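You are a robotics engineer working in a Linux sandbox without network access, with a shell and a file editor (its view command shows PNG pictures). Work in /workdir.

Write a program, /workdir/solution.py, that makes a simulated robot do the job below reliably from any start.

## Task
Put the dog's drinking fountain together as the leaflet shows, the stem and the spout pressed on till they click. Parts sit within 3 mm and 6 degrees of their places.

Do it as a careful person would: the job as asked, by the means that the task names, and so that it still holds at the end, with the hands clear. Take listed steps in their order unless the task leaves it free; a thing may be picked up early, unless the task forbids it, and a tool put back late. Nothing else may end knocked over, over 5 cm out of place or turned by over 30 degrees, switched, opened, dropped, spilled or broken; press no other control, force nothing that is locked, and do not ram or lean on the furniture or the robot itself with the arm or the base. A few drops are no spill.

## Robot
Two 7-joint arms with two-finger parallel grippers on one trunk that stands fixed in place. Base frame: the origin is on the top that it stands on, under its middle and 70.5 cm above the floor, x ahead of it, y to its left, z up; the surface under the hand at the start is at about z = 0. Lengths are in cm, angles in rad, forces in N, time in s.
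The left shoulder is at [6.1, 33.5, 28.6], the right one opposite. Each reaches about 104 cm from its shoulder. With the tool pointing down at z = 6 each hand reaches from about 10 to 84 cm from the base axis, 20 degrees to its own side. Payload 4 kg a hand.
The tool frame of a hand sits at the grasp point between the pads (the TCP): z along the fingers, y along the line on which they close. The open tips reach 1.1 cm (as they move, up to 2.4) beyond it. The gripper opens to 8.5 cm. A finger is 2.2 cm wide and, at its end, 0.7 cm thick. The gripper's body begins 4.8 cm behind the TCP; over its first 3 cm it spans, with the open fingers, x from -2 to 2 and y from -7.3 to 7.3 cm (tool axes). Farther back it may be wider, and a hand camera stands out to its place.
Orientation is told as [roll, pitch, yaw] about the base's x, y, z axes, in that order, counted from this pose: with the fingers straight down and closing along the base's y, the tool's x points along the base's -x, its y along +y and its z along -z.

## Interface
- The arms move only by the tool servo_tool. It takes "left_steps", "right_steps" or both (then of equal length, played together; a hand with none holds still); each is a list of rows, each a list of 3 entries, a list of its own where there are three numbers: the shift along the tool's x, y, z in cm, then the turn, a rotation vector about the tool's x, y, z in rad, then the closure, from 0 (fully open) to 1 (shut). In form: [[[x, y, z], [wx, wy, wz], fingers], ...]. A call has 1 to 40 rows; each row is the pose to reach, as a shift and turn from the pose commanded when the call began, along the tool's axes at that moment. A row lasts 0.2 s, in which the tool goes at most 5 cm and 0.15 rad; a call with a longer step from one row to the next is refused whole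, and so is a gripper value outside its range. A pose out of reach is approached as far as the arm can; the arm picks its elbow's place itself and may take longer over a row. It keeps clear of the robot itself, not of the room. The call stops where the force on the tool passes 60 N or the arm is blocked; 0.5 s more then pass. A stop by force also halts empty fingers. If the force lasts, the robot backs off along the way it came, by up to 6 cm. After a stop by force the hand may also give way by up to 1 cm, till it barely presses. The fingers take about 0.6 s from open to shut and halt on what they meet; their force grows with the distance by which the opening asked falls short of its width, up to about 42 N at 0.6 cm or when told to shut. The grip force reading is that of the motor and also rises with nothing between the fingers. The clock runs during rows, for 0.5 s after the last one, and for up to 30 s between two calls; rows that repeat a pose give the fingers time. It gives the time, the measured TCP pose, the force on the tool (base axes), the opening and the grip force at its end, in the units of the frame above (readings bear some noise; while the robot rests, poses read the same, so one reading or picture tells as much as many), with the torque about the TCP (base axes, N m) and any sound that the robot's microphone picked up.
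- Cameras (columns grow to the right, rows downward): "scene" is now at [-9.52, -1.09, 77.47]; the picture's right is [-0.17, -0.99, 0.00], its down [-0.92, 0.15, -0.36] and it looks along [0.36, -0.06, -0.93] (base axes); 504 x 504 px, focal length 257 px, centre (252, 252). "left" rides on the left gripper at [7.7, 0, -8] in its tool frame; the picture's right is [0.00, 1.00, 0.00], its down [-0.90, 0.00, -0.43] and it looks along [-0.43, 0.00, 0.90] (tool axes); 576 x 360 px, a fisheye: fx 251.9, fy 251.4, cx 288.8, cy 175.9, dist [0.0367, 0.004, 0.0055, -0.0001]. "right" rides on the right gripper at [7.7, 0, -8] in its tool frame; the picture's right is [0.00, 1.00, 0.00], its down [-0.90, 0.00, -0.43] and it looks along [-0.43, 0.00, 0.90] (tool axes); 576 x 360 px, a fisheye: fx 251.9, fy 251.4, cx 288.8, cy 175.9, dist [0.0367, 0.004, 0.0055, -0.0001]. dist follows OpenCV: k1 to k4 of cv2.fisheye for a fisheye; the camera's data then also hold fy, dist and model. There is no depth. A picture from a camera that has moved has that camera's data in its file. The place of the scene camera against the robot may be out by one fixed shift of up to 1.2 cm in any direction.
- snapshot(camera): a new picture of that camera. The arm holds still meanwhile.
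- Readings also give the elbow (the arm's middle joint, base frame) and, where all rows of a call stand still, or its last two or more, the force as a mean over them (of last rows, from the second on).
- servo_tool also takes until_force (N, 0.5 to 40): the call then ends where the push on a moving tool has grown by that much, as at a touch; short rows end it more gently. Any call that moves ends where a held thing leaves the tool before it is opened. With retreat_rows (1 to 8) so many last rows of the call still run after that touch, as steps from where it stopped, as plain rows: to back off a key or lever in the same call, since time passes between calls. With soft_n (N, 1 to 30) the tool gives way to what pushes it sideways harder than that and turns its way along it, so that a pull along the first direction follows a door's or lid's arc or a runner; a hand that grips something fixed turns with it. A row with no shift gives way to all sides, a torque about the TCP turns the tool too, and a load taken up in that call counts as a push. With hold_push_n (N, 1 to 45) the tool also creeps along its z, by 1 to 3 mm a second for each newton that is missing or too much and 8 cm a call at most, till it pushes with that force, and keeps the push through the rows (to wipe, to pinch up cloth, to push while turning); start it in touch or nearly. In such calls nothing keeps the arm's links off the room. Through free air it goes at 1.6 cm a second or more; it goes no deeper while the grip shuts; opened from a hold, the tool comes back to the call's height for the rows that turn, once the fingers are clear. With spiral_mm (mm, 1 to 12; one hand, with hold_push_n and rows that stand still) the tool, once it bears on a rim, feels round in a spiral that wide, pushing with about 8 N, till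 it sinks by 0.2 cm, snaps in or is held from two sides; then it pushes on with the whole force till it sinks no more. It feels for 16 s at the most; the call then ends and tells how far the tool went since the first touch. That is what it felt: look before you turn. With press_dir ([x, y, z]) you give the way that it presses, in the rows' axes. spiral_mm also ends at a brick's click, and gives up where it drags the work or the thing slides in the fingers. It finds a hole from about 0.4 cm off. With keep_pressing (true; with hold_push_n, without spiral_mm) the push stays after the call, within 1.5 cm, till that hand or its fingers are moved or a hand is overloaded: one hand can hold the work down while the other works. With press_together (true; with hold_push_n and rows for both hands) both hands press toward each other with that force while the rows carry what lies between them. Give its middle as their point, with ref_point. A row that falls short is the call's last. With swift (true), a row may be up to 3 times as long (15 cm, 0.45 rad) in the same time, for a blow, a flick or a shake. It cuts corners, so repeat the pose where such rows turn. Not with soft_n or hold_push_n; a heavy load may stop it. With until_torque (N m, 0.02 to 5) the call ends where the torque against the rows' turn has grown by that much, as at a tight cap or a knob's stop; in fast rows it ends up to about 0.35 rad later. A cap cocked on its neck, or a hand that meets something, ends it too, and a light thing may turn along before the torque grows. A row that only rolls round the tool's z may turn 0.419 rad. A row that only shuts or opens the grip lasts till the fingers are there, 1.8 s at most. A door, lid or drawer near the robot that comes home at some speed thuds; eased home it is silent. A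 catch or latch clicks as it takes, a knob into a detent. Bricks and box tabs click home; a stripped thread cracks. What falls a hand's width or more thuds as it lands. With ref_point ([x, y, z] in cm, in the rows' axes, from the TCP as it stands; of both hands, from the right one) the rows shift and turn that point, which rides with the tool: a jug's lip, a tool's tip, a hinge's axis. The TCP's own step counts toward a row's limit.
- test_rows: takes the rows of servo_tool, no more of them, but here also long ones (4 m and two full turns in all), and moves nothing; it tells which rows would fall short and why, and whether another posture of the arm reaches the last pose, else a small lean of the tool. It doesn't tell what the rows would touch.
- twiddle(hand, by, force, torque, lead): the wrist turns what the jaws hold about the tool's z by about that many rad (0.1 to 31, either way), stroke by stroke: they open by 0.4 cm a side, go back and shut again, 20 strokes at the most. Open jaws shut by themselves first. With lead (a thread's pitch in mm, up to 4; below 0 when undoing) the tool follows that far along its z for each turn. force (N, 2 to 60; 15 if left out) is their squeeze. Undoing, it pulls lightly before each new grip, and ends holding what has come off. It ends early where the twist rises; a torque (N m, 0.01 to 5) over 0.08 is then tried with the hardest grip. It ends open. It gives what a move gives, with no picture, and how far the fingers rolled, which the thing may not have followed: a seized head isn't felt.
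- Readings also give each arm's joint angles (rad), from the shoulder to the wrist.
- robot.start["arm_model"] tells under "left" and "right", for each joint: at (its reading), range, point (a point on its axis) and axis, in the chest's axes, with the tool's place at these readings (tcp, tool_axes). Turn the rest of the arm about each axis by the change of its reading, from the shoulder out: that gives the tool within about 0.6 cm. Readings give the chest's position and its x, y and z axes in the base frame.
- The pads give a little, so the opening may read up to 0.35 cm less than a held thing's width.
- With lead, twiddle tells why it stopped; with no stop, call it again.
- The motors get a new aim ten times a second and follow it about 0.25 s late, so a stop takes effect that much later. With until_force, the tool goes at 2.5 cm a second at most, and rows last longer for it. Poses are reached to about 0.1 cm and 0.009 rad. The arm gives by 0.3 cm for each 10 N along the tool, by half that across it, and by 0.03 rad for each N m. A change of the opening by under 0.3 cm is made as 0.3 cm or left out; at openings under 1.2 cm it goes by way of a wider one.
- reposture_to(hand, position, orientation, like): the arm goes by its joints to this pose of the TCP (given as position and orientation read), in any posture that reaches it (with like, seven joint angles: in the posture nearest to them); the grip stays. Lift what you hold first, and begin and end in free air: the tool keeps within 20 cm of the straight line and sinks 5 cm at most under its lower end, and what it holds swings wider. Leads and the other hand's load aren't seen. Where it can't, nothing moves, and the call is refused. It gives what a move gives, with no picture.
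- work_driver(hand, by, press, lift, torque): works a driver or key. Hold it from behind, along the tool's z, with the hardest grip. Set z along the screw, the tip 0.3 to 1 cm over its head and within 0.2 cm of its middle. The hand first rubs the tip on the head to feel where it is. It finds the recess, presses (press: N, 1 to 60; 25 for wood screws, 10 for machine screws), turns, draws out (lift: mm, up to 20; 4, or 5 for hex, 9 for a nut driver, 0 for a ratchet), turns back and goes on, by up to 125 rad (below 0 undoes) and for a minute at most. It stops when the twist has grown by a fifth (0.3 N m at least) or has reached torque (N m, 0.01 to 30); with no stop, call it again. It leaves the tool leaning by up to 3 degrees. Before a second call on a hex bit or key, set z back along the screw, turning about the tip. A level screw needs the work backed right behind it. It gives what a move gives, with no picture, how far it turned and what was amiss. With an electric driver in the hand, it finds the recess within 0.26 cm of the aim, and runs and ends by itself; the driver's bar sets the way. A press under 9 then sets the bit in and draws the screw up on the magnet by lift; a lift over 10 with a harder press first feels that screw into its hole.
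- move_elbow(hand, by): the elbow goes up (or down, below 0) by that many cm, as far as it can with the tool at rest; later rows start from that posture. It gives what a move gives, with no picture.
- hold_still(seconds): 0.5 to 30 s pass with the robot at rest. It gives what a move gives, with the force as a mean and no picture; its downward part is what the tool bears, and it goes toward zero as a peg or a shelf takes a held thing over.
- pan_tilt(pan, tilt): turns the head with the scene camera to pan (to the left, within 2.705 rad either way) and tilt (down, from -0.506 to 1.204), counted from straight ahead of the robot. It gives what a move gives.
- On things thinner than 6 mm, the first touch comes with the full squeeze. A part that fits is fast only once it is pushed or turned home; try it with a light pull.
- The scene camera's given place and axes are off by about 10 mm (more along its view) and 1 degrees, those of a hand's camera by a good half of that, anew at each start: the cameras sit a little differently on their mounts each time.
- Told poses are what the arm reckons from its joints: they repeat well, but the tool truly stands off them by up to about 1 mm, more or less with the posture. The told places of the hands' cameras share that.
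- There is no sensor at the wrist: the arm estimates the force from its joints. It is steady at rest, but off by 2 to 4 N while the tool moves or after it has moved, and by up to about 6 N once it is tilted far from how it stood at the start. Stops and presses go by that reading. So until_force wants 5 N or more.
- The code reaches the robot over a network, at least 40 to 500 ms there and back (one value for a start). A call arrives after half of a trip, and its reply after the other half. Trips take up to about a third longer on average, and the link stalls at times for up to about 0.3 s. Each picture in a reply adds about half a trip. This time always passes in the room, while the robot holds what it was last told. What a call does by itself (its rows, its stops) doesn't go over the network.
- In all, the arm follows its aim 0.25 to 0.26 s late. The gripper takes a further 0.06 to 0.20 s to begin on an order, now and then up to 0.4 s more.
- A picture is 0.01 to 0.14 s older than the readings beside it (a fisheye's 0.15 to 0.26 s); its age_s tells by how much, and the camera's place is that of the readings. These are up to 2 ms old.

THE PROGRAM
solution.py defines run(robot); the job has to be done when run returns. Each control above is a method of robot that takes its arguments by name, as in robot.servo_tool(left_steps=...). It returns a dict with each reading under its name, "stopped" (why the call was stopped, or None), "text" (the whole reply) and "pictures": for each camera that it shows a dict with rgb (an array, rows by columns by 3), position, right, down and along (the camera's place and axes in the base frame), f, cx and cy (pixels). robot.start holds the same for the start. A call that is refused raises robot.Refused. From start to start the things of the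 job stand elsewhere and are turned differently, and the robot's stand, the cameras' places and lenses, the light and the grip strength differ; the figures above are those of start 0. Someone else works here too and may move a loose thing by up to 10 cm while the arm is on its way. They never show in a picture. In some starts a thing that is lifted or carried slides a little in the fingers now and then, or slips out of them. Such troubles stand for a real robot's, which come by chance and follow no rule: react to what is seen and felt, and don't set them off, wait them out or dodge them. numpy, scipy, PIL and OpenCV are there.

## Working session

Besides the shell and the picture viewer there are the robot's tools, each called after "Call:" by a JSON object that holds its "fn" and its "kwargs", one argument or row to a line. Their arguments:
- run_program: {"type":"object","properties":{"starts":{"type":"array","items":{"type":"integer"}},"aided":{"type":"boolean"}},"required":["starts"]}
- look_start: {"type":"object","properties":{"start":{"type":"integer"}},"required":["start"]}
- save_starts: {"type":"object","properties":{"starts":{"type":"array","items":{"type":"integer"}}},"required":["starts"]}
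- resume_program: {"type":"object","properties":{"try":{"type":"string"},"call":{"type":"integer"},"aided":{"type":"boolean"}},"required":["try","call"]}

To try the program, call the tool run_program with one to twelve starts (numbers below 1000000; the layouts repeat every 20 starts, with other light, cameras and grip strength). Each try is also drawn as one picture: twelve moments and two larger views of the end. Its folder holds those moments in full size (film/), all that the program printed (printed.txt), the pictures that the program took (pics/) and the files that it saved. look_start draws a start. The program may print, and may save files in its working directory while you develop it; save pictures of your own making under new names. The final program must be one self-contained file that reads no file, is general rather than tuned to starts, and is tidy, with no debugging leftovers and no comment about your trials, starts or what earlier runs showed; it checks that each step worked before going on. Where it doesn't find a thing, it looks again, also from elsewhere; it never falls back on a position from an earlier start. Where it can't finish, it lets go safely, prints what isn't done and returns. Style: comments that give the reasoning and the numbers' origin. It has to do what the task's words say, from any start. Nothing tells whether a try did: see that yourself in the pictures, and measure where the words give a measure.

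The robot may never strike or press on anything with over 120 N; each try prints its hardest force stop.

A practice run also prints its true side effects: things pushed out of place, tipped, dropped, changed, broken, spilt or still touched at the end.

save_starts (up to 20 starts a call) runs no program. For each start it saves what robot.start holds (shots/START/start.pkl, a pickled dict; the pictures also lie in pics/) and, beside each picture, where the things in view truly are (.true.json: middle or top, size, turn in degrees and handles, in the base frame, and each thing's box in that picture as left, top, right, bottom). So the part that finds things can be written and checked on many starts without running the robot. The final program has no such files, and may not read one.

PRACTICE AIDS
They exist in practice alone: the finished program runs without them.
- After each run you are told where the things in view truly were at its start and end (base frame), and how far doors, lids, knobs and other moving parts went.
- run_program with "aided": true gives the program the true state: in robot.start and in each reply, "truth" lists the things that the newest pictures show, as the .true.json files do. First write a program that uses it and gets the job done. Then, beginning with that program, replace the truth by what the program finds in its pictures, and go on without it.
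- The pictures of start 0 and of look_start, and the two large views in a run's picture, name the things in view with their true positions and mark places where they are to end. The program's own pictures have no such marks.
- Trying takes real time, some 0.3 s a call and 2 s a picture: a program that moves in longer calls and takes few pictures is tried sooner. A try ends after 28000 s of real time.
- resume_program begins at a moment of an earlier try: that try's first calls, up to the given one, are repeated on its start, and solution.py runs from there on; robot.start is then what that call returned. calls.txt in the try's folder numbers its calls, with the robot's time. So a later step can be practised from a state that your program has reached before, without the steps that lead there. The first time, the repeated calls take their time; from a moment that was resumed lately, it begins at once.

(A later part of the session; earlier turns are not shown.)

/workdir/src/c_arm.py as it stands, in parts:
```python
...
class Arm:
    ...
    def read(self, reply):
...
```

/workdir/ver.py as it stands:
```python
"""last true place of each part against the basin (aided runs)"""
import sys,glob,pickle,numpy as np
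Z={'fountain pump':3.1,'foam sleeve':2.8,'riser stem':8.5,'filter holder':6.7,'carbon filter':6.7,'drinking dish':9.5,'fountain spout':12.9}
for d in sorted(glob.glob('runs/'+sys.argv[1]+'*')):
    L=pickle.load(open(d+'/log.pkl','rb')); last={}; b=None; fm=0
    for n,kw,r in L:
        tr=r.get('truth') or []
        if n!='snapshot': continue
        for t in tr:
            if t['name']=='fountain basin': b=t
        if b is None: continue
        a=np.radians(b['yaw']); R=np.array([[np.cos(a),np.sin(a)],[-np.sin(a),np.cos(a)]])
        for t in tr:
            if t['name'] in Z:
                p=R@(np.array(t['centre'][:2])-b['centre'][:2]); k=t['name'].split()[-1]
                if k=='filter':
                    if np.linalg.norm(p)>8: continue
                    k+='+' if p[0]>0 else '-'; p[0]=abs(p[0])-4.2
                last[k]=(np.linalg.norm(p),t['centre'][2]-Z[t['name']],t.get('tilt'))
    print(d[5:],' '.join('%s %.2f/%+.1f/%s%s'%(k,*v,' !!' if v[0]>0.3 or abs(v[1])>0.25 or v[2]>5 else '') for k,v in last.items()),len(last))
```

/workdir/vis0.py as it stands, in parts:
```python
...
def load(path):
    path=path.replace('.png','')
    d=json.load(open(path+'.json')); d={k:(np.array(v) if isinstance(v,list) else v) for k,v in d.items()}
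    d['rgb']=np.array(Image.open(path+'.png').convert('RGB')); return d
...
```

Call:
{"fn": "run_program", "kwargs": {
  "starts": [2905,2918,2931,2947,2950,2976],
  "aided": true
}}

```text
start 2905: the program ran to its end; ended at 520 s after 285 calls; force stops 0; side effects: none; picture: runs/031_start2905/film.png
truly, at the start (base frame, cm): fountain basin middle [30.8, -5.1, 3.5], turned -91.0 degrees; fountain pump middle [26.0, 23.0, 2.7], turned -91.0 degrees; foam sleeve middle [26.1, 32.5, 1.6], turned -91.0 degrees; filter holder middle [35.9, 28.8, 1.9], turned -91.0 degrees; drinking dish middle [29.4, -46.1, 1.7], turned -84.0 degrees; carbon filter middle [23.5, -32.1, 1.5], turned -84.0 degrees; carbon filter middle [32.5, -31.3, 1.5], turned -84.0 degrees; riser stem middle [25.8, 15.0, 4.7], turned -91.0 degrees; fountain spout middle [35.8, 14.3, 2.0], turned -91.0 degrees; fountain leaflet middle [54.0, 18.0, 13.3], turned -90.0 degrees; filter tray middle [28.9, -41.1, 0.6], turned -84.0 degrees; coffee dripper middle [50.7, -67.8, 15.9], turned 170.0 degrees; coffee pad middle [40.0, -62.5, 1.8], turned 0.0 degrees; coffee carafe middle [50.4, -67.7, 5.8], turned 170.0 degrees; coffee pad middle [40.0, -62.5, 0.6], turned 0.0 degrees; pump tray middle [31.0, 24.9, 1.2], turned -91.0 degrees
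truly, at the end (base frame, cm): fountain basin middle [30.8, -5.1, 3.5], turned -91.0 degrees; foam sleeve middle [30.9, -5.1, 2.8], turned -107.0 degrees; filter holder middle [30.9, -5.1, 6.7], turned -91.0 degrees; drinking dish middle [30.8, -5.2, 9.5], turned -38.0 degrees; carbon filter middle [30.8, -9.4, 6.7], turned -155.0 degrees; riser stem middle [30.8, -5.1, 8.5], turned -91.0 degrees; fountain spout middle [30.8, -5.1, 12.9], turned -91.0 degrees; filter tray middle [28.9, -41.1, 0.6], turned -84.0 degrees; coffee mill crank middle [29.0, -78.7, 19.8], turned to 0.0 degrees (shut 0.0, open 360.0); coffee dripper middle [50.7, -67.8, 15.9], turned 170.0 degrees; coffee pad middle [40.0, -62.5, 1.8], turned 0.0 degrees; coffee pad middle [40.0, -62.5, 0.6], turned 0.0 degrees; coffee mill middle [29.0, -72.0, 8.3], turned -90.0 degrees; coffee mill drawer middle [26.8, -72.0, 3.2], slid to 0.0 (shut 0.0, open 7.5); coffee carafe middle [50.4, -67.7, 5.8], turned 170.0 degrees; pump tray middle [31.0, 24.9, 1.2], turned -91.0 degrees
truly, parts that move: coffee mill crank turns from 0 (shut) to 360 (open) degrees: 0 at the start, 0 to 0 on the way, 0 at the end; coffee mill drawer slides from 0 (shut) to 75 (open) mm: 0 at the start, 0 to 0 on the way, 0 at the end
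FAULT: dropping pump [25.95 23.03  7.68]
the pump has left the fingers
FAULT: dropping stem [25.81 14.97  6.7 ]
the stem has left the fingers
FAULT: dropping dish [ 29.49 -46.31   8.58]
the dish has left the fingers
lowest elbow 47.71 cpu 72 t 519.9

start 2918: the program ran to its end; ended at 940 s after 435 calls; force stops 0; side effects: none; picture: runs/031_start2918/film.png
truly, at the start (base frame, cm): fountain basin middle [28.7, -11.8, 3.5], turned -92.0 degrees; fountain pump middle [24.6, 21.3, 2.7], turned -81.0 degrees; foam sleeve middle [23.1, 30.7, 1.6], turned -81.0 degrees; filter holder middle [33.3, 28.9, 1.9], turned -81.0 degrees; drinking dish middle [30.1, -45.5, 1.7], turned -84.0 degrees; carbon filter middle [24.1, -31.6, 1.5], turned -84.0 degrees; carbon filter middle [33.0, -30.5, 1.5], turned -84.0 degrees; riser stem middle [25.9, 13.5, 4.7], turned -81.0 degrees; fountain spout middle [35.9, 14.6, 2.0], turned -81.0 degrees; fountain leaflet middle [53.9, 19.9, 13.3], turned -90.0 degrees; filter tray middle [29.6, -40.5, 0.6], turned -84.0 degrees; pump tray middle [29.2, 24.1, 1.2], turned -81.0 degrees
truly, at the end (base frame, cm): fountain basin middle [28.7, -11.8, 3.5], turned -92.0 degrees; filter holder middle [28.8, -11.7, 6.7], turned -92.0 degrees; drinking dish middle [28.9, -11.8, 9.5], turned -42.0 degrees; carbon filter middle [28.7, -16.0, 6.7], turned -79.0 degrees; riser stem middle [28.8, -11.7, 8.5], turned -93.0 degrees; fountain spout middle [28.8, -11.7, 12.9], turned -81.0 degrees; coffee dripper middle [50.7, -67.8, 15.9], turned 170.0 degrees; coffee mill crank middle [29.0, -78.7, 19.8], turned to 0.0 degrees (shut 0.0, open 360.0); filter tray middle [29.6, -40.5, 0.6], turned -84.0 degrees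; coffee pad middle [40.0, -62.5, 1.8], turned 0.0 degrees; coffee pad middle [40.0, -62.5, 0.6], turned 0.0 degrees; coffee mill middle [29.0, -72.0, 8.3], turned -90.0 degrees; coffee mill drawer middle [26.8, -72.0, 3.2], slid to 0.0 (shut 0.0, open 7.5); coffee carafe middle [50.4, -67.7, 5.8], turned 170.0 degrees; pump tray middle [29.2, 24.2, 1.2], turned -81.0 degrees; fountain leaflet middle [53.9, 19.9, 13.3], turned -90.0 degrees
truly, parts that move: coffee mill drawer slides from 0 (shut) to 75 (open) mm: 0 at the start, 0 to 0 on the way, 0 at the end; coffee mill crank turns from 0 (shut) to 360 (open) degrees: 0 at the start, 0 to 0 on the way, 0 at the end
the pump isn't where it was seen
FAULT: dropping pump [24.45 21.4   8.55]
the pump has left the fingers
FAULT: dropping stem [25.77 13.51 10.98]
the stem has left the fingers
the first filter isn't where it was seen
FAULT: dropping dish [ 30.15 -45.39   5.41]
the dish has left the fingers
the dish has left the fingers
lowest elbow 33.51 cpu 345 t 939.5

start 2931: the program ran to its end; ended at 520 s after 311 calls; force stops 0; side effects: none; picture: runs/031_start2931/film.png
truly, at the start (base frame, cm): fountain basin middle [24.1, -8.1, 3.5], turned -72.0 degrees; fountain pump middle [20.8, 21.4, 2.7], turned -87.0 degrees; foam sleeve middle [20.4, 30.9, 1.6], turned -87.0 degrees; filter holder middle [30.3, 27.9, 1.9], turned -87.0 degrees; drinking dish middle [26.7, -45.2, 1.7], turned -90.0 degrees; carbon filter middle [22.2, -30.7, 1.5], turned -90.0 degrees; carbon filter middle [31.2, -30.7, 1.5], turned -90.0 degrees; riser stem middle [21.2, 13.4, 4.7], turned -87.0 degrees; fountain spout middle [31.2, 13.4, 2.0], turned -87.0 degrees; fountain leaflet middle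 [49.0, 18.0, 13.3], turned -90.0 degrees; filter tray middle [26.7, -40.2, 0.6], turned -90.0 degrees; coffee dripper middle [45.7, -67.8, 15.9], turned 170.0 degrees; coffee pad middle [35.0, -62.5, 1.8], turned 0.0 degrees; pump tray middle [25.7, 23.7, 1.2], turned -87.0 degrees; coffee pad middle [35.0, -62.5, 0.6], turned 0.0 degrees; coffee carafe middle [45.4, -67.7, 5.8], turned 170.0 degrees
truly, at the end (base frame, cm): fountain basin middle [24.1, -8.1, 3.5], turned -72.0 degrees; foam sleeve middle [24.0, -8.1, 2.8], turned -13.0 degrees; filter holder middle [24.1, -8.1, 6.7], turned -72.0 degrees; drinking dish middle [24.1, -8.1, 9.5], turned -32.0 degrees; carbon filter middle [25.4, -12.2, 6.7], turned -147.0 degrees; riser stem middle [24.1, -8.1, 8.5], turned -113.0 degrees; fountain spout middle [24.1, -8.1, 12.9], turned -87.0 degrees; coffee dripper middle [45.7, -67.8, 15.9], turned 170.0 degrees; coffee pad middle [35.0, -62.5, 1.8], turned 0.0 degrees; filter tray middle [26.7, -40.2, 0.6], turned -90.0 degrees; coffee pad middle [35.0, -62.5, 0.6], turned 0.0 degrees; coffee mill crank middle [24.0, -78.7, 19.8], turned to 0.0 degrees (shut 0.0, open 360.0); coffee carafe middle [45.4, -67.7, 5.8], turned 170.0 degrees; coffee mill middle [24.0, -72.0, 8.3], turned -90.0 degrees; coffee mill drawer middle [21.8, -72.0, 3.2], slid to 0.0 (shut 0.0, open 7.5); pump tray middle [25.7, 23.7, 1.2], turned -87.0 degrees
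truly, parts that move: coffee mill drawer slides from 0 (shut) to 75 (open) mm: 0 at the start, 0 to 0 on the way, 0 at the end; coffee mill crank turns from 0 (shut) to 360 (open) degrees: 0 at the start, 0 to 0 on the way, 0 at the end
FAULT: dropping pump [20.81 21.5   9.63]
the pump has left the fingers
the fingers aren't round the foam sleeve
the foam sleeve stops 0.6 cm above its place; lining it up again
FAULT: dropping stem [21.24 13.47 10.55]
the stem has left the fingers
FAULT: dropping dish [ 26.59 -45.4    5.97]
the dish has left the fingers
lowest elbow 40.78 cpu 74 t 519.8

start 2947: the program ran to its end; ended at 492 s after 294 calls; force stops 0; side effects: none; picture: runs/031_start2947/film.png
truly, at the start (base frame, cm): fountain basin middle [29.9, -12.9, 3.5], turned -86.0 degrees; fountain pump middle [25.5, 21.4, 2.7], turned -92.0 degrees; foam sleeve middle [25.8, 30.9, 1.6], turned -92.0 degrees; filter holder middle [35.5, 27.1, 1.9], turned -92.0 degrees; drinking dish middle [27.7, -46.9, 1.7], turned -93.0 degrees; carbon filter middle [24.0, -32.1, 1.5], turned -93.0 degrees; carbon filter middle [33.0, -32.6, 1.5], turned -93.0 degrees; riser stem middle [25.2, 13.4, 4.7], turned -92.0 degrees; fountain spout middle [35.2, 12.6, 2.0], turned -92.0 degrees; coffee mill crank middle [29.0, -78.7, 19.8], turned to 0.0 degrees (shut 0.0, open 360.0); coffee mill middle [29.0, -72.0, 8.3], turned -90.0 degrees; fountain leaflet middle [54.0, 18.0, 13.3], turned -90.0 degrees; coffee mill drawer middle [26.8, -72.0, 3.2], slid to 0.0 (shut 0.0, open 7.5); coffee dripper middle [50.7, -67.8, 15.9], turned 170.0 degrees; cup of coffee beans middle [36.0, -83.0, 3.5], turned 0.0 degrees; mug middle [24.4, -88.1, 4.6], turned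 150.0 degrees
truly, at the end (base frame, cm): fountain basin middle [24.0, -13.3, 3.5], turned -85.0 degrees; filter holder middle [24.0, -13.4, 6.7], turned -85.0 degrees; drinking dish middle [23.9, -13.5, 9.5], turned -34.0 degrees; carbon filter middle [24.4, -17.7, 6.7], turned -152.0 degrees; riser stem middle [23.9, -13.4, 8.5], turned -82.0 degrees; fountain spout middle [23.9, -13.4, 12.9], turned -92.0 degrees; coffee dripper middle [50.7, -67.8, 15.9], turned 170.0 degrees; filter tray middle [28.0, -41.9, 0.6], turned -93.0 degrees; coffee mill crank middle [29.0, -78.7, 19.8], turned to 0.0 degrees (shut 0.0, open 360.0); coffee pad middle [40.0, -62.5, 1.8], turned 0.0 degrees; coffee pad middle [40.0, -62.5, 0.6], turned 0.0 degrees; coffee mill middle [29.0, -72.0, 8.3], turned -90.0 degrees; coffee mill drawer middle [26.8, -72.0, 3.2], slid to 0.0 (shut 0.0, open 7.5); coffee carafe middle [50.4, -67.7, 5.8], turned 170.0 degrees; pump tray middle [30.5, 23.3, 1.2], turned -92.0 degrees; cup of coffee beans middle [36.0, -83.0, 3.5], turned 0.0 degrees
truly, parts that move: coffee mill crank turns from 0 (shut) to 360 (open) degrees: 0 at the start, 0 to 0 on the way, 0 at the end; coffee mill drawer slides from 0 (shut) to 75 (open) mm: 0 at the start, 0 to 0 on the way, 0 at the end
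FAULT: dropping pump [25.59 21.37  6.75]
the pump has left the fingers
FAULT: dropping stem [25.2  13.54  7.01]
the stem has left the fingers
FAULT: dropping dish [ 27.61 -46.86   4.48]
the dish has left the fingers
lowest elbow 44.49 cpu 74 t 492.2

start 2950: the program ran to its end; ended at 500 s after 311 calls; force stops 0; side effects: none; picture: runs/031_start2950/film.png
truly, at the start (base frame, cm): fountain basin middle [28.8, -13.8, 3.5], turned -70.0 degrees; fountain pump middle [26.6, 16.6, 2.7], turned -90.0 degrees; foam sleeve middle [26.5, 26.1, 1.6], turned -90.0 degrees; filter holder middle [36.3, 22.7, 1.9], turned -90.0 degrees; drinking dish middle [29.4, -52.1, 1.7], turned -89.0 degrees; carbon filter middle [24.7, -37.7, 1.5], turned -89.0 degrees; carbon filter middle [33.7, -37.5, 1.5], turned -89.0 degrees; riser stem middle [26.6, 8.6, 4.7], turned -90.0 degrees; fountain spout middle [36.6, 8.2, 2.0], turned -90.0 degrees; fountain leaflet middle [54.0, 13.0, 13.3], turned -90.0 degrees; filter tray middle [29.3, -47.1, 0.6], turned -89.0 degrees; coffee dripper middle [50.7, -72.8, 15.9], turned 170.0 degrees; coffee pad middle [40.0, -67.5, 1.8], turned 0.0 degrees; coffee pad middle [40.0, -67.5, 0.6], turned 0.0 degrees; pump tray middle [31.5, 18.7, 1.2], turned -90.0 degrees
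truly, at the end (base frame, cm): fountain basin middle [28.8, -13.8, 3.5], turned -70.0 degrees; foam sleeve middle [28.8, -13.8, 2.8], turned -89.0 degrees; filter holder middle [28.8, -13.9, 6.7], turned -70.0 degrees; drinking dish middle [29.0, -13.9, 9.5], turned 2.0 degrees; carbon filter middle [30.3, -18.0, 6.7], turned -117.0 degrees; fountain spout middle [28.9, -13.9, 12.9], turned -90.0 degrees; filter tray middle [29.3, -47.1, 0.6], turned -89.0 degrees; coffee pad middle [40.0, -67.5, 1.8], turned 0.0 degrees; coffee dripper middle [50.7, -72.8, 15.9], turned 170.0 degrees; coffee pad middle [40.0, -67.5, 0.6], turned 0.0 degrees; coffee mill crank middle [29.0, -83.7, 19.8], turned to 0.0 degrees (shut 0.0, open 360.0); coffee mill middle [29.0, -77.0, 8.3], turned -90.0 degrees; coffee mill drawer middle [26.8, -77.0, 3.2], slid to 0.0 (shut 0.0, open 7.5); coffee carafe middle [50.4, -72.7, 5.8], turned 170.0 degrees; pump tray middle [31.5, 18.7, 1.2], turned -90.0 degrees
truly, parts that move: coffee mill drawer slides from 0 (shut) to 75 (open) mm: 0 at the start, 0 to 0 on the way, 0 at the end; coffee mill crank turns from 0 (shut) to 360 (open) degrees: 0 at the start, 0 to 0 on the way, 0 at the end
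FAULT: dropping pump [26.48 16.51 10.06]
the pump has left the fingers
FAULT: dropping stem [26.44  8.65  9.57]
the stem has left the fingers
FAULT: dropping dish [ 29.47 -51.95   3.89]
the dish has left the fingers
the dish has left the fingers
lowest elbow 46.8 cpu 90 t 500.5

start 2976: the program ran to its end; ended at 596 s after 316 calls; force stops 0; side effects: none; picture: runs/031_start2976/film.png
truly, at the start (base frame, cm): fountain basin middle [28.0, -8.9, 3.5], turned -84.0 degrees; fountain pump middle [24.9, 20.8, 2.7], turned -86.0 degrees; foam sleeve middle [24.2, 30.3, 1.6], turned -86.0 degrees; filter holder middle [34.2, 27.5, 1.9], turned -86.0 degrees; drinking dish middle [29.6, -46.7, 1.7], turned -90.0 degrees; carbon filter middle [25.2, -32.1, 1.5], turned -90.0 degrees; carbon filter middle [34.2, -32.2, 1.5], turned -90.0 degrees; riser stem middle [25.4, 12.8, 4.7], turned -86.0 degrees; fountain spout middle [35.5, 13.0, 2.0], turned -86.0 degrees; fountain leaflet middle [54.0, 18.0, 13.3], turned -90.0 degrees; filter tray middle [29.6, -41.7, 0.6], turned -90.0 degrees; coffee dripper middle [50.7, -67.8, 15.9], turned 170.0 degrees; coffee pad middle [40.0, -62.5, 1.8], turned 0.0 degrees; coffee pad middle [40.0, -62.5, 0.6], turned 0.0 degrees; pump tray middle [29.7, 23.2, 1.2], turned -86.0 degrees; coffee carafe middle [50.4, -67.7, 5.8], turned 170.0 degrees
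truly, at the end (base frame, cm): fountain basin middle [28.0, -8.9, 3.5], turned -84.0 degrees; foam sleeve middle [28.1, -8.9, 2.8], turned -82.0 degrees; filter holder middle [28.0, -9.0, 6.7], turned -84.0 degrees; drinking dish middle [28.0, -9.1, 9.5], turned -49.0 degrees; carbon filter middle [28.5, -13.2, 6.7], turned -148.0 degrees; riser stem middle [28.0, -9.0, 8.5], turned -104.0 degrees; fountain spout middle [28.0, -9.0, 12.9], turned -86.0 degrees; filter tray middle [29.6, -41.7, 0.6], turned -90.0 degrees; coffee dripper middle [50.7, -67.8, 15.9], turned 170.0 degrees; coffee mill crank middle [29.0, -78.7, 19.8], turned to 0.0 degrees (shut 0.0, open 360.0); coffee pad middle [40.0, -62.5, 1.8], turned 0.0 degrees; coffee pad middle [40.0, -62.5, 0.6], turned 0.0 degrees; coffee mill middle [29.0, -72.0, 8.3], turned -90.0 degrees; coffee mill drawer middle [26.8, -72.0, 3.2], slid to 0.0 (shut 0.0, open 7.5); coffee carafe middle [50.4, -67.7, 5.8], turned 170.0 degrees; pump tray middle [29.8, 23.2, 1.2], turned -86.0 degrees
truly, parts that move: coffee mill drawer slides from 0 (shut) to 75 (open) mm: 0 at the start, 0 to 0 on the way, 0 at the end; coffee mill crank turns from 0 (shut) to 360 (open) degrees: 0 at the start, 0 to 0 on the way, 0 at the end
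FAULT: dropping pump [24.73 20.84  5.87]
the pump has left the fingers
FAULT: dropping stem [25.49 12.81 10.83]
the stem has left the fingers
the filter holder isn't where it was seen
FAULT: dropping dish [ 29.52 -46.57   8.6 ]
the dish has left the fingers
lowest elbow 44.2 cpu 122 t 596.1
```

```bash
cd /workdir; python3 ver.py 031; sed -n '/FAULT: dropping stem/,/first filter isn/p' runs/031_start2918/dev.txt | grep -v " spot \| basin " | cut -c1-140 | head -60
```

```text
031_start2905 pump 0.00/+0.0/0 sleeve 0.10/+0.0/0 holder 0.10/+0.0/0 dish 0.10/+0.0/0 stem 0.00/+0.0/0 spout 0.00/+0.0/0 filter+ 0.12/+0.0/0 filter- 0.13/+0.0/0 8
031_start2918 pump 0.14/+0.0/0 sleeve 0.14/+0.0/0 holder 0.14/+0.0/0 dish 0.20/+0.0/0 stem 0.14/+0.0/0 spout 0.14/+0.0/0 filter+ 0.15/+0.0/0 filter- 0.25/+0.0/0 8
031_start2931 pump 0.00/+0.0/0 sleeve 0.10/+0.0/0 holder 0.00/+0.0/0 dish 0.00/+0.0/0 stem 0.00/+0.0/0 spout 0.00/+0.0/0 filter+ 0.11/+0.0/0 filter- 0.11/+0.0/0 8
031_start2947 pump 0.14/+0.0/0 sleeve 0.22/+0.0/0 holder 0.10/+0.0/0 dish 0.22/+0.0/0 stem 0.14/+0.0/0 spout 0.14/+0.0/0 filter+ 0.22/+0.0/0 filter- 0.04/+0.0/0 8
031_start2950 pump 0.14/+0.0/0 sleeve 0.00/+0.0/0 holder 0.10/+0.0/0 dish 0.22/+0.0/0 stem 0.14/+0.0/0 spout 0.14/+0.0/0 filter+ 0.26/+0.0/0 filter- 0.06/+0.0/0 8
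031_start2976 pump 0.10/+0.0/0 sleeve 0.10/+0.0/0 holder 0.10/+0.0/0 dish 0.20/+0.0/0 stem 0.10/+0.0/0 spout 0.10/+0.0/0 filter+ 0.14/+0.0/0 filter- 0.05/+0.0/0 8
FAULT: dropping stem [25.77 13.51 10.98]
   #163 t=316.1 ['heard: thud']
  .167 grip stem 0.15 [0.09 0.04 5.37] err [  7.87 -25.17  10.12] tilt 1/0
the stem has left the fingers
  .173 close stem 0.97 [25.74 13.51  0.43] err [-0.12  0.01 -0.07] tilt 1/0
  .175 explore stem 0.96 [25.74 13.51  0.41] err [-0.12  0.01 -0.09] tilt 1/0
  .175 plan stem left yaw 0.26 lean -0.00 cost 0.56 [25.83 13.52  5.51]
  .177 confirm stem 0.94 [25.79 13.53  0.4 ] err [-0.11  0.03 -0.1 ] tilt 0/0
  .179 confirm stem 0.92 [25.82 13.51  0.4 ] err [-0.08  0.01 -0.1 ] tilt 0/0
  .183 grip stem 0.97 [0.02 0.01 5.11] err [-0.06  0.08 -0.07] tilt 1/0
  .185 grip stem 0.94 [ 0.03 -0.03  5.11] err [-0.07 -0.03 -0.15] tilt 1/0
  .187 down stem short 0.08 F [0.  0.7 0.4] at [ 28.69 -11.73   4.28] yaw 0.00 lean 0.01
   #188 t=365.6 ['heard: snap']
  .188 pressed stem 15
  .195 close stem 0.98 [ 28.72 -11.72   4.25] err [-0.07  0.09 -0.05] tilt 0/0
  .203 close filter holder 0.91 [33.22 28.95  0.44] err [-0.08  0.05  0.04] tilt 0/0 yaw 0.3
  .203 plan filter holder left yaw 1.73 lean -0.00 cost 0.78 [33.23 28.94  3.94]
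  .205 confirm filter holder 0.87 [33.2  28.91  0.4 ] err [-0.1   0.01  0.  ] tilt 0/0 yaw 0.2
  .207 confirm filter holder 0.80 [33.18 28.91  0.4 ] err [-0.12  0.01  0.  ] tilt 0/0 yaw 0.2
  .211 grip filter holder 0.83 [0.01 0.01 3.54] err [-0.05  0.01 -0.06] tilt 1/1 yaw 0.2
  .211 mate stem 0.97 [ 28.72 -11.67   4.2 ] err [-0.08  0.13 -0.1 ] tilt 0/0
  .213 grip filter holder 0.85 [ 0.02 -0.    3.54] err [-0.08  0.01 -0.05] tilt 1/0 yaw 0.0
  .216 down filter holder short -0.01 F [-0.9  0.5  0.6] at [ 28.7  -11.69   5.19] yaw 1.55 lean 0.00
  .222 close filter holder 0.80 [ 28.74 -11.68   5.2 ] err [-0.05  0.02  0.  ] tilt 0/0 yaw 0.4
  .229 close first filter 0.99 [ 32.97 -30.4    0.37] err [-0.03  0.09 -0.03] tilt 0/0
  .229 plan first filter right yaw -0.26 lean -0.00 cost 1.08 [ 32.97 -30.42   3.62]
  .231 confirm first filter 1.00 [ 32.99 -30.4    0.4 ] err [-0.01  0.1  -0.  ] tilt 0/0
  .233 confirm first filter 0.19 [ 32.09 -30.     0.4 ] err [ 1.69 -1.   -0.  ] tilt 0/0
the first filter isn't where it was seen
```

```bash
cd /workdir; sed -n '/FAULT: dropping pump/,/FAULT: dropping stem/p' runs/031_start2931/dev.txt | grep -v " basin " | cut -c1-140 | head -50
```

```text
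FAULT: dropping pump [20.81 21.5   9.63]
  .41 grip pump 0.11 [-0.54 -0.05  3.81] err [  7.85 -28.35  10.56] tilt 1/0
the pump has left the fingers
  .43 spot filter holder 0.91 [30.27 27.88  0.4 ] err [-0.03 -0.02  0.  ] tilt 0/0 yaw -0.2
  .43 spot stem 0.97 [21.16 13.47  0.4 ] err [-0.04  0.07 -0.1 ] tilt 0/0
  .43 spot foam sleeve 0.94 [20.31 30.94  0.4 ] err [-0.09  0.04 -0.  ] tilt 0/0
  .43 spot pump 0.98 [20.85 21.47  0.4 ] err [-0.05  0.07 -0.  ] tilt 0/0
  .43 spot spout 1.00 [31.14 13.45  0.4 ] err [-0.06  0.05 -0.05] tilt 0/0
  .47 close pump 0.89 [20.89 21.45  0.35] err [-0.03  0.05 -0.05] tilt 0/0
  .49 explore pump 0.92 [20.87 21.45  0.38] err [-0.03  0.05 -0.02] tilt 0/0
  .49 plan pump left yaw -0.79 lean 0.22 cost 1.12 [21.1  21.23  4.26]
  .51 confirm pump 0.96 [20.86 21.47  0.4 ] err [-0.04  0.07 -0.  ] tilt 0/0
  .53 confirm pump 0.98 [20.88 21.47  0.4 ] err [-0.02  0.07 -0.  ] tilt 0/0
  .57 grip pump 0.96 [-0.56 -0.03  3.86] err [-0.01 -0.02  0.02] tilt 1/0
  .59 grip pump 0.96 [-0.57 -0.04  3.87] err [-0.03  0.04 -0.05] tilt 1/0
  .61 down pump short -0.02 F [-0.6 -0.7  0.3] at [24.18 -8.07  0.78] yaw 0.24 lean 0.23
  .67 close pump 0.84 [24.12 -8.1   0.76] err [-0.07  0.05 -0.04] tilt 1/0
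  .69 spot filter holder 0.92 [30.29 27.91  0.4 ] err [-0.01  0.01  0.  ] tilt 0/0 yaw -0.4
  .69 spot foam sleeve 0.99 [20.33 30.97  0.4 ] err [-0.07  0.07 -0.  ] tilt 0/0
  .69 spot stem 0.94 [21.18 13.49  0.4 ] err [-0.02  0.09 -0.1 ] tilt 0/0
  .69 spot spout 1.00 [31.15 13.46  0.4 ] err [-0.05  0.06 -0.05] tilt 0/0
  .73 close foam sleeve 0.99 [20.36 30.92  0.35] err [-0.04  0.02 -0.05] tilt 0/0
  .73 plan foam sleeve left yaw -0.00 lean 0.37 cost 1.22 [20.78 30.92  3.12]
  .75 confirm foam sleeve 1.00 [20.37 30.93  0.4 ] err [-0.03  0.03 -0.  ] tilt 0/0
  .77 confirm foam sleeve 1.00 [20.37 30.91  0.4 ] err [-0.03  0.01 -0.  ] tilt 0/0
the fingers aren't round the foam sleeve
  .82 spot filter holder 0.93 [30.28 27.89  0.4 ] err [-0.02 -0.01  0.  ] tilt 0/0 yaw -0.3
  .82 spot foam sleeve 0.98 [20.3  30.96  0.4 ] err [ 0.    0.06 -0.  ] tilt 0/0
  .82 spot stem 1.00 [21.18 13.48  0.4 ] err [-0.02  0.08 -0.1 ] tilt 0/0
  .82 spot spout 1.00 [31.16 13.44  0.4 ] err [-0.04  0.04 -0.05] tilt 0/0
  .86 close foam sleeve 0.99 [20.31 30.97  0.3 ] err [ 0.02  0.06 -0.1 ] tilt 1/0
  .86 plan foam sleeve right yaw -1.31 lean -0.00 cost 1.65 [20.32 30.96  2.94]
  .90 confirm foam sleeve 1.00 [20.1  30.92  0.4 ] err [-0.2   0.02 -0.  ] tilt 0/0
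  .92 confirm foam sleeve 0.72 [20.1  30.96  0.4 ] err [-0.2   0.06 -0.  ] tilt 0/0
  .96 grip foam sleeve 0.75 [0.04 0.   2.65] err [-0.36 -0.12  0.02] tilt 1/0
  .98 grip foam sleeve 0.88 [0.02 0.   2.64] err [-0.33 -0.08  0.05] tilt 1/0
  .100 down foam sleeve short 0.58 F [ 0.1 -0.5  1.8] at [23.95 -8.08  3.78] yaw 0.00 lean -0.00
  .101 grip foam sleeve 0.69 [ 0.02 -0.04  2.66] err [-0.25 -0.15 -0.14] tilt 1/8
the foam sleeve stops 0.6 cm above its place; lining it up again
  .104 grip foam sleeve 0.72 [ 0.   -0.02  2.67] err [-0.33 -0.1  -0.16] tilt 1/8
  .106 grip foam sleeve 0.73 [-0.01 -0.02  2.67] err [-0.23 -0.18 -0.17] tilt 1/8
  .108 down foam sleeve short 0.02 F [-0.5  0.1  1. ] at [23.98 -8.1   3.22] yaw 0.00 lean -0.00
  .114 close foam sleeve 0.93 [23.76 -8.14  1.46] err [-0.22 -0.02 -0.14] tilt 2/0
   repost 201.4 right [-1.241, 0.557, -1.829, 1.805, 0.536, 1.504, 2.173] [11.69, -54.0, 64.6]
  .119 spot filter holder 0.93 [30.32 27.88  0.4 ] err [ 0.02 -0.02  0.  ] tilt 0/0 yaw -0.3
  .119 spot stem 0.98 [21.21 13.47  0.4 ] err [ 0.01  0.07 -0.1 ] tilt 0/0
  .119 spot spout 1.00 [31.19 13.44  0.4 ] err [-0.01  0.04 -0.05] tilt 0/0
  .123 close stem 0.98 [21.16 13.47  0.43] err [-0.01  0.06 -0.07] tilt 0/0
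  .123 plan stem left yaw -0.26 lean -0.00 cost 0.56 [21.22 13.47  5.51]
  .125 confirm stem 0.98 [21.21 13.45  0.4 ] err [ 0.01  0.05 -0.1 ] tilt 0/0
```

```bash
cd /workdir; python3 - <<'E'
import pickle
L=pickle.load(open('runs/031_start2931/log.pkl','rb'))
for i in range(74,82):
    n,kw,r=L[i]
    print(i,n,{k:((len(v),round(v[-1][2],3)) if isinstance(v,list) else v) for k,v in kw.items()},r.get('time'),r.get('left_position'),r.get('left_force'),r.get('left_width'),r.get('left_grip_force'),r.get('stopped'))
E
sed -n '1,/FAULT: dropping stem/p' runs/031_start2918/dev.txt | grep -v " spot \| basin \|calib" | cut -c1-150 | head -60; sed -n '/FAULT: dropping dish/,$p' runs/031_start2918/dev.txt | grep -v " spot \| basin \|calib" | cut -c1-150 | head -40
```

```text
74 servo_tool {'left_steps': (8, 0.132)} 139.3 [20.65, 30.91, 7.66] [1.0, 1.5, 0.8] 7.45 0.1 None
75 snapshot {'camera': 'left'} None None None None None None
76 servo_tool {'left_steps': (11, 0.132), 'until_force': 8} 142.4 [20.8, 30.94, 3.06] [0.9, -0.6, 0.2] 7.45 0.0 None
77 snapshot {'camera': 'left'} None None None None None None
78 servo_tool {'left_steps': (3, 0.361)} 144.4 [20.82, 30.95, 3.11] [0.6, -1.6, 0.8] 5.28 1.6 None
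79 servo_tool {'left_steps': (3, 0.132)} 146.0 [20.82, 30.95, 3.11] [0.6, -1.5, -0.5] 7.45 0.1 None
80 servo_tool {'left_steps': (6, 0.132)} 147.9 [20.83, 31.0, 14.0] [1.2, 0.3, 0.5] 7.45 0.1 None
81 servo_tool {'left_steps': (8, 0.0)} 150.2 [32.1, 25.01, 23.95] [0.7, -0.1, 0.8] 8.51 0.1 None
   repost 9.6 right [-1.244, 0.543, -1.819, 1.801, 0.527, 1.501, 2.19] [11.48, -53.5, 64.9]
   repost 15.7 left [-1.251, 0.548, -1.829, 1.806, 0.531, 1.499, 2.183] [11.5, 53.7, 64.79]
  .30 close pump 0.89 [24.7  21.36  0.04] err [ 0.    0.06 -0.36] tilt 2/0
  .30 plan pump left yaw 1.57 lean -0.15 cost 0.90 [24.59 21.15  3.88]
  .32 confirm pump 0.87 [24.41 21.6   0.04] err [-0.19  0.3  -0.36] tilt 0/0
  .33 confirm pump 0.79 [24.56 21.6   0.04] err [-0.04  0.3  -0.36] tilt 0/0
the pump isn't where it was seen
  .40 close pump 0.91 [24.72 21.35  0.32] err [-0.01  0.09 -0.08] tilt 3/0
  .40 plan pump left yaw 0.52 lean 0.22 cost 1.21 [24.81 21.55  4.26]
  .42 confirm pump 0.78 [24.44 21.39  0.4 ] err [-0.16  0.09 -0.  ] tilt 0/0
  .44 confirm pump 0.93 [24.51 21.36  0.4 ] err [-0.09  0.06 -0.  ] tilt 0/0
FAULT: dropping pump [24.45 21.4   8.55]
  .51 grip pump 0.02 [-0.49  0.06  3.8 ] err [  8.86 -37.09  10.8 ] tilt 1/90
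the pump has left the fingers
  .57 close pump 0.55 [24.39 27.49  2.15] err [-0.17 -0.19  0.08] tilt 82/90
  .59 explore pump 0.84 [24.36 23.11  2.65] err [-0.15  0.01  0.15] tilt 92/90
  .59 plan pump right yaw -1.57 lean -0.08 cost 8.64 [24.35 26.21  3.96]
  .63 confirm pump 0.79 [24.45 23.45  2.65] err [-0.06  0.35  0.15] tilt 92/90
  .64 confirm pump 0.79 [24.46 23.43  2.65] err [-0.05  0.33  0.15] tilt 92/90
  .66 confirm pump 0.66 [24.43 23.49  2.65] err [-0.08  0.39  0.15] tilt 92/90
  .67 setdown pump right ('yaw 1.25 lean -0.03 tilt 1.57', array([25.24, 23.57,  2.4 ]))
   #69 t=149.3 ['right hand out of reach, approached as far as the arm can: row 22 (row 22: joint 3, 7 at its end (1 is at the shoulder); short by 0.4
   #70 t=150.1 ['right hand out of reach, approached as far as the arm can: row 1 (row 1: joint 3, 7 at its end (1 is at the shoulder); short by 0.3 c
   #71 t=150.9 ['right hand out of reach, approached as far as the arm can: row 1 (row 1: joint 3, 7 at its end (1 is at the shoulder); short by 0.3 c
   #74 t=156.0 ['right hand out of reach, approached as far as the arm can: row 2 (row 2: joint 3, 7 at its end (1 is at the shoulder); short by 3.5 c
   #75 t=156.8 ['right hand out of reach, approached as far as the arm can: row 1 (row 1: joint 3, 7 at its end (1 is at the shoulder); short by 1.2 c
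   #76 t=157.8 ['right hand out of reach, approached as far as the arm can: row 1 (row 1: joint 3, 7 at its end (1 is at the shoulder); short by 1.0 c
  .84 close pump 0.82 [24.78 24.01  2.53] err [-0.05  0.12  0.02] tilt 93/90
  .86 explore pump 0.85 [24.79 23.99  2.42] err [-0.05  0.09 -0.05] tilt 92/90
  .86 plan pump right yaw 1.15 lean -0.38 cost 5.95 [23.36 20.81  3.68]
   repost 199.8 right [-1.248, 0.552, -1.829, 1.806, 0.534, 1.501, 2.175] [11.6, -53.82, 64.71]
  .91 confirm pump 0.85 [24.81 24.02  2.42] err [-0.04  0.12 -0.05] tilt 92/90
  .93 confirm pump 0.80 [24.85 24.05  2.42] err [ 0.01  0.15 -0.05] tilt 92/90
  .94 setdown pump right ('yaw -0.00 lean 0.82 tilt 0.40', array([25.43, 21.39,  1.18]))
  .104 close pump 0.44 [25.85 21.32  1.16] err [-0.48  0.09  0.61] tilt 21/0
  .106 explore pump 0.85 [25.46 21.37  0.31] err [-0.06  0.19 -0.09] tilt 1/0
  .106 plan pump right yaw -0.52 lean -0.00 cost 0.46 [25.42 21.41  4.14]
  .108 confirm pump 0.98 [25.52 21.39  0.4 ] err [ 0.02  0.19 -0.  ] tilt 0/0
  .110 confirm pump 0.98 [25.48 21.38  0.4 ] err [-0.02  0.18 -0.  ] tilt 0/0
  .114 grip pump 0.93 [-0.11 -0.    3.68] err [0.01 0.09 0.01] tilt 1/0
  .116 grip pump 0.94 [-0.11 -0.01  3.67] err [-0.03  0.11  0.09] tilt 1/0
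  .118 down pump short 0.03 F [1.1 1.4 0.6] at [ 28.77 -11.57   0.83] yaw 0.00 lean 0.00
  .124 close pump 0.78 [ 28.68 -11.66   0.75] err [-0.05  0.1  -0.05] tilt 2/0
  .131 close foam sleeve 0.99 [23.   30.81  0.44] err [-0.11  0.09  0.04] tilt 1/0
  .131 plan foam sleeve left yaw 0.26 lean 0.30 cost 1.02 [23.31 30.85  3.09]
  .133 confirm foam sleeve 0.97 [22.98 30.76  0.4 ] err [-0.12  0.06 -0.  ] tilt 0/0
  .135 confirm foam sleeve 1.00 [22.97 30.76  0.4 ] err [-0.13  0.06 -0.  ] tilt 0/0
  .139 grip foam sleeve 0.99 [-0.41 -0.    2.72] err [-0.05  0.02 -0.06] tilt 1/0
  .141 grip foam sleeve 1.00 [-0.41 -0.    2.71] err [-0.12  0.02 -0.05] tilt 1/0
   #143 t=291.2 ['stopped in row 6 (left hand): the held thing left the tool; the commanded pose is now the measured one']
  .144 down foam sleeve short 0.02 F [-1.1 -0.7  0.2] at [ 28.82 -11.73   3.22] yaw -0.00 lean 0.30
  .150 close foam sleeve 0.88 [ 28.59 -11.61   1.48] err [-0.08 -0.   -0.12] tilt 1/0
  .156 close stem 0.95 [25.78 13.54  0.42] err [-0.09  0.02 -0.08] tilt 0/0
  .156 plan stem left yaw -0.26 lean -0.00 cost 0.56 [25.84 13.51  5.51]
  .158 confirm stem 0.98 [25.87 13.49  0.4 ] err [-0.03 -0.01 -0.1 ] tilt 0/0
  .160 confirm stem 0.96 [25.8 13.5  0.4] err [-0.1  0.  -0.1] tilt 0/0
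FAULT: dropping stem [25.77 13.51 10.98]
FAULT: dropping dish [ 30.15 -45.39   5.41]
  .299 grip dish 0.23 [-0.03  0.05  3.23] err [ 8.32 33.91 14.03] tilt 1/0
the dish has left the fingers
  .305 close dish 0.95 [ 30.13 -45.35   0.4 ] err [ 0.04  0.15 -0.  ] tilt 0/0
  .307 explore dish 0.93 [ 30.13 -45.36   0.34] err [ 0.03  0.13 -0.06] tilt 0/0
  .307 plan dish right yaw -0.79 lean -0.00 cost 0.56 [ 30.12 -45.37   3.53]
  .309 confirm dish 0.87 [ 30.17 -45.4    0.4 ] err [0.07 0.1  0.  ] tilt 0/0
  .311 confirm dish 0.84 [ 30.18 -45.45   0.4 ] err [0.08 0.05 0.  ] tilt 0/0
   #314 t=568.3 ['stopped in row 10 (right hand): the held thing left the tool; the commanded pose is now the measured one']
  .316 grip dish 0.35 [-0.1   0.03  3.17] err [-4.63  9.74 13.88] tilt 1/6
the dish has left the fingers
  .322 close dish 0.13 [ 17.14 -19.03   0.2 ] err [-25.66   2.35  -0.52] tilt 9/6
  .324 explore dish 0.36 [ 17.78 -18.88   7.71] err [-23.96   2.13   5.86] tilt 83/6
  .328 close dish 0.04 [ 31.59 -46.19   0.38] err [-11.45 -24.96  -0.32] tilt 4/6
  .330 explore dish 0.27 [ 33.93 -46.83   7.33] err [ -8.16 -25.49   6.26] tilt 45/6
  .336 close dish 0.12 [ 17.01 -19.43   0.1 ] err [-25.71   2.17  -0.67] tilt 18/6
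  .338 explore dish 0.32 [ 20.49 -22.02   6.98] err [-22.43  -1.89   5.55] tilt 64/6
  .342 close dish 0.22 [ 22.14 -12.89   3.04] err [-21.57   8.49   2.12] tilt 33/6
  .344 explore dish 0.45 [ 24.69 -11.42   7.21] err [-17.34   9.44   5.95] tilt 55/6
   repost 697.6 right [-1.243, 0.553, -1.824, 1.801, 0.531, 1.503, 2.178] [11.71, -53.9, 64.69]
  .352 close dish 0.52 [ 29.57 -11.54   8.67] err [-13.47   9.78   7.97] tilt 2/6
  .354 explore dish 0.58 [ 27.54 -14.     8.29] err [-14.97   6.6    7.27] tilt 41/6
  .358 close dish 0.47 [ 28.41 -12.46  11.01] err [-14.11   8.84  10.22] tilt 22/6
  .360 explore dish 0.48 [ 28.42 -12.42  11.08] err [-14.11   8.86  10.29] tilt 21/6
  .370 close dish 0.10 [ 20.57 -23.07   2.81] err [-22.07  -1.22   1.94] tilt 30/6
  .372 explore dish 0.35 [ 23.48 -19.72   9.15] err [-18.3    1.35   7.52] tilt 74/6
  .376 close dish 0.14 [ 26.12 -22.54   3.42] err [-17.24  -0.75   2.57] tilt 28/6
  .378 explore dish 0.33 [ 29.17 -18.77   2.8 ] err [-13.74   1.84   1.9 ] tilt 32/6
  .384 close dish 0.25 [ 41.49 -21.93   0.53] err [-1.56 -0.55 -0.18] tilt 4/6
  .386 explore dish 0.88 [ 42.85 -21.21   0.76] err [-0.04  0.15  0.05] tilt 6/6
  .386 plan dish right yaw -0.00 lean -0.00 cost 0.48 [ 42.96 -21.17   3.89]
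  .388 confirm dish 0.66 [ 43.03 -21.17   0.76] err [0.03 0.13 0.06] tilt 0/6
  .390 confirm dish 0.56 [ 43.02 -21.22   0.76] err [0.02 0.08 0.06] tilt 0/6
  .394 grip dish 0.78 [-0.08  0.01  3.07] err [-0.04  0.11  0.13] tilt 1/4
  .394 mate stem 0.67 [ 28.84 -11.69   4.2 ] err [ 0.04  0.11 -0.1 ] tilt 0/0
  .394 mate filter holder 0.82 [ 28.82 -11.55   5.2 ] err [0.02 0.05 0.  ] tilt 0/0 yaw 0.7
  .396 grip dish 0.80 [-0.08 -0.    3.17] err [0.02 0.13 0.02] tilt 1/4
  .398 down dish short 0.11 F [1.1 1.2 2. ] at [ 28.95 -11.67   8.31] yaw -0.00 lean 0.00
  .404 close dish 0.92 [ 28.87 -11.67   8.18] err [ 0.07  0.13 -0.02] tilt 0/0
  .411 close spout 0.98 [35.71 14.64  0.49] err [-0.08  0.03  0.04] tilt 0/0
```

```bash
cd /workdir; grep -n "_FIT\b" src/*.py | cut -c1-170; python3 - <<'E'
import pickle,glob,numpy as np,re
W=[]
for d in sorted(glob.glob('runs/02[4-9]*')+glob.glob('runs/03*')):
    try: L=pickle.load(open(d+'/log.pkl','rb'))
    except Exception: continue
    prev=None
    for n,kw,r in L:
        if n!='servo_tool': continue
        for h in ('left','right'):
            if h+'_steps' in kw:
                c=round(kw[h+'_steps'][-1][2],3)
                if c==0.361 and prev!=c: W.append(r[h+'_width'])
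                prev=c
print(np.sort(W))
E
```

```text
src/b_vision.py:7:GOOD_FIT = 0.7      # a part in plain view shows 0.8 to 1 of its edge points, a look-alike up to about 0.6
src/b_vision.py:8:SURE_FIT = 0.6      # in three close views a dark part on a dark tray still shows 0.65, a look-alike about 0.5
src/b_vision.py:9:FAIR_FIT = 0.5      # enough where the part is expected, and partly in shadow or against the dark fingers
src/b_vision.py:137:    return Fit(T, found.mean(), found.sum() - FAIR_FIT * len(found))
src/e_job.py:40:    agree = all(view.matches(shape, T).mean() > GOOD_FIT for view, shape, T, _ in sightings(x) if shape is not SEAT)
src/e_job.py:113:                if rough.support < GOOD_FIT:
src/e_job.py:135:            if rim.support > FAIR_FIT:
src/e_job.py:146:                    if found.support > FAIR_FIT:
src/e_job.py:148:                    if found.support > FAIR_FIT or z:
src/e_job.py:159:        if rim.support > GOOD_FIT and apart(rim.pose, before) < 0.6:
src/e_job.py:206:                if part in self.seen and near.support > FAIR_FIT:
src/e_job.py:208:                if part not in self.seen or near.support < GOOD_FIT:
src/e_job.py:211:                               if found.support > GOOD_FIT and self.in_reach(part, found.pose)]
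src/e_job.py:223:            return (found.support > FAIR_FIT and self.in_reach(part, found.pose) and not self.is_taken(part, found.pose)
src/e_job.py:227:        if upright and upright.support > GOOD_FIT and fresh(upright):
src/e_job.py:272:        if found.support > FAIR_FIT and self.is_home(part, found.pose):
src/e_job.py:280:            if found.support < GOOD_FIT or part in self.spots:
src/e_job.py:285:            if found.support < SURE_FIT or self.is_taken(part, found.pose) or not self.is_borne(part, found.pose):
src/e_job.py:353:        if found.support < FAIR_FIT or apart(found.pose, T) > within + 0.6 * (tilt_of(T) > UPRIGHT):
src/e_job.py:409:        shows = support(at(x)) > FAIR_FIT
src/e_job.py:463:                if found.support > FAIR_FIT:
[5.28 5.36 5.42 5.42 5.43 5.43 5.44 5.45 5.45 5.45 5.47 5.47 5.47 5.47
 5.47 5.47 5.47 5.47 5.47 5.47 5.47 5.47 5.47 5.47 5.47 5.47 5.48 5.48
 5.48 5.48 5.48 5.48 5.48 5.48 5.48 5.48 5.48 5.48 5.48 5.48 5.48 5.48
 5.48 5.48 5.48 5.48 5.48 5.48 5.49 5.49 5.49 5.49 5.49 5.49 5.49 5.49
 5.5  5.5  5.5  5.5 ]
```

```bash
cd /workdir; python3 - <<'E'
# supports of the at-home fits right after a part was let go
import glob,re,collections,numpy as np
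S=collections.defaultdict(list)
for d in sorted(glob.glob('runs/02[4-9]*')+glob.glob('runs/03*')):
    try: ls=open(d+'/dev.txt').read().split('\n')
    except Exception: continue
    down=None
    for l in ls:
        m=re.match(r'  \.\d+ (down|close) ([a-z ]+?) (short )?(-?\d\.\d\d)',l)
        if not m: continue
        if m[1]=='down': down=m[2]
        elif down==m[2]: S[down].append(float(m[4])); down=None
for k,v in S.items(): print(k,len(v),np.sort(v)[:6])
E
```

```text
pump 47 [0.66 0.72 0.75 0.75 0.77 0.78]
foam sleeve 47 [0.69 0.77 0.81 0.82 0.84 0.86]
stem 44 [0.9  0.92 0.93 0.93 0.93 0.93]
filter holder 46 [0.73 0.74 0.75 0.75 0.78 0.78]
first filter 44 [0.76 0.77 0.77 0.77 0.79 0.8 ]
second filter 42 [0.75 0.75 0.75 0.76 0.76 0.77]
dish 42 [0.78 0.8  0.84 0.85 0.85 0.85]
spout 42 [0.77 0.95 0.97 0.97 0.97 0.97]
```

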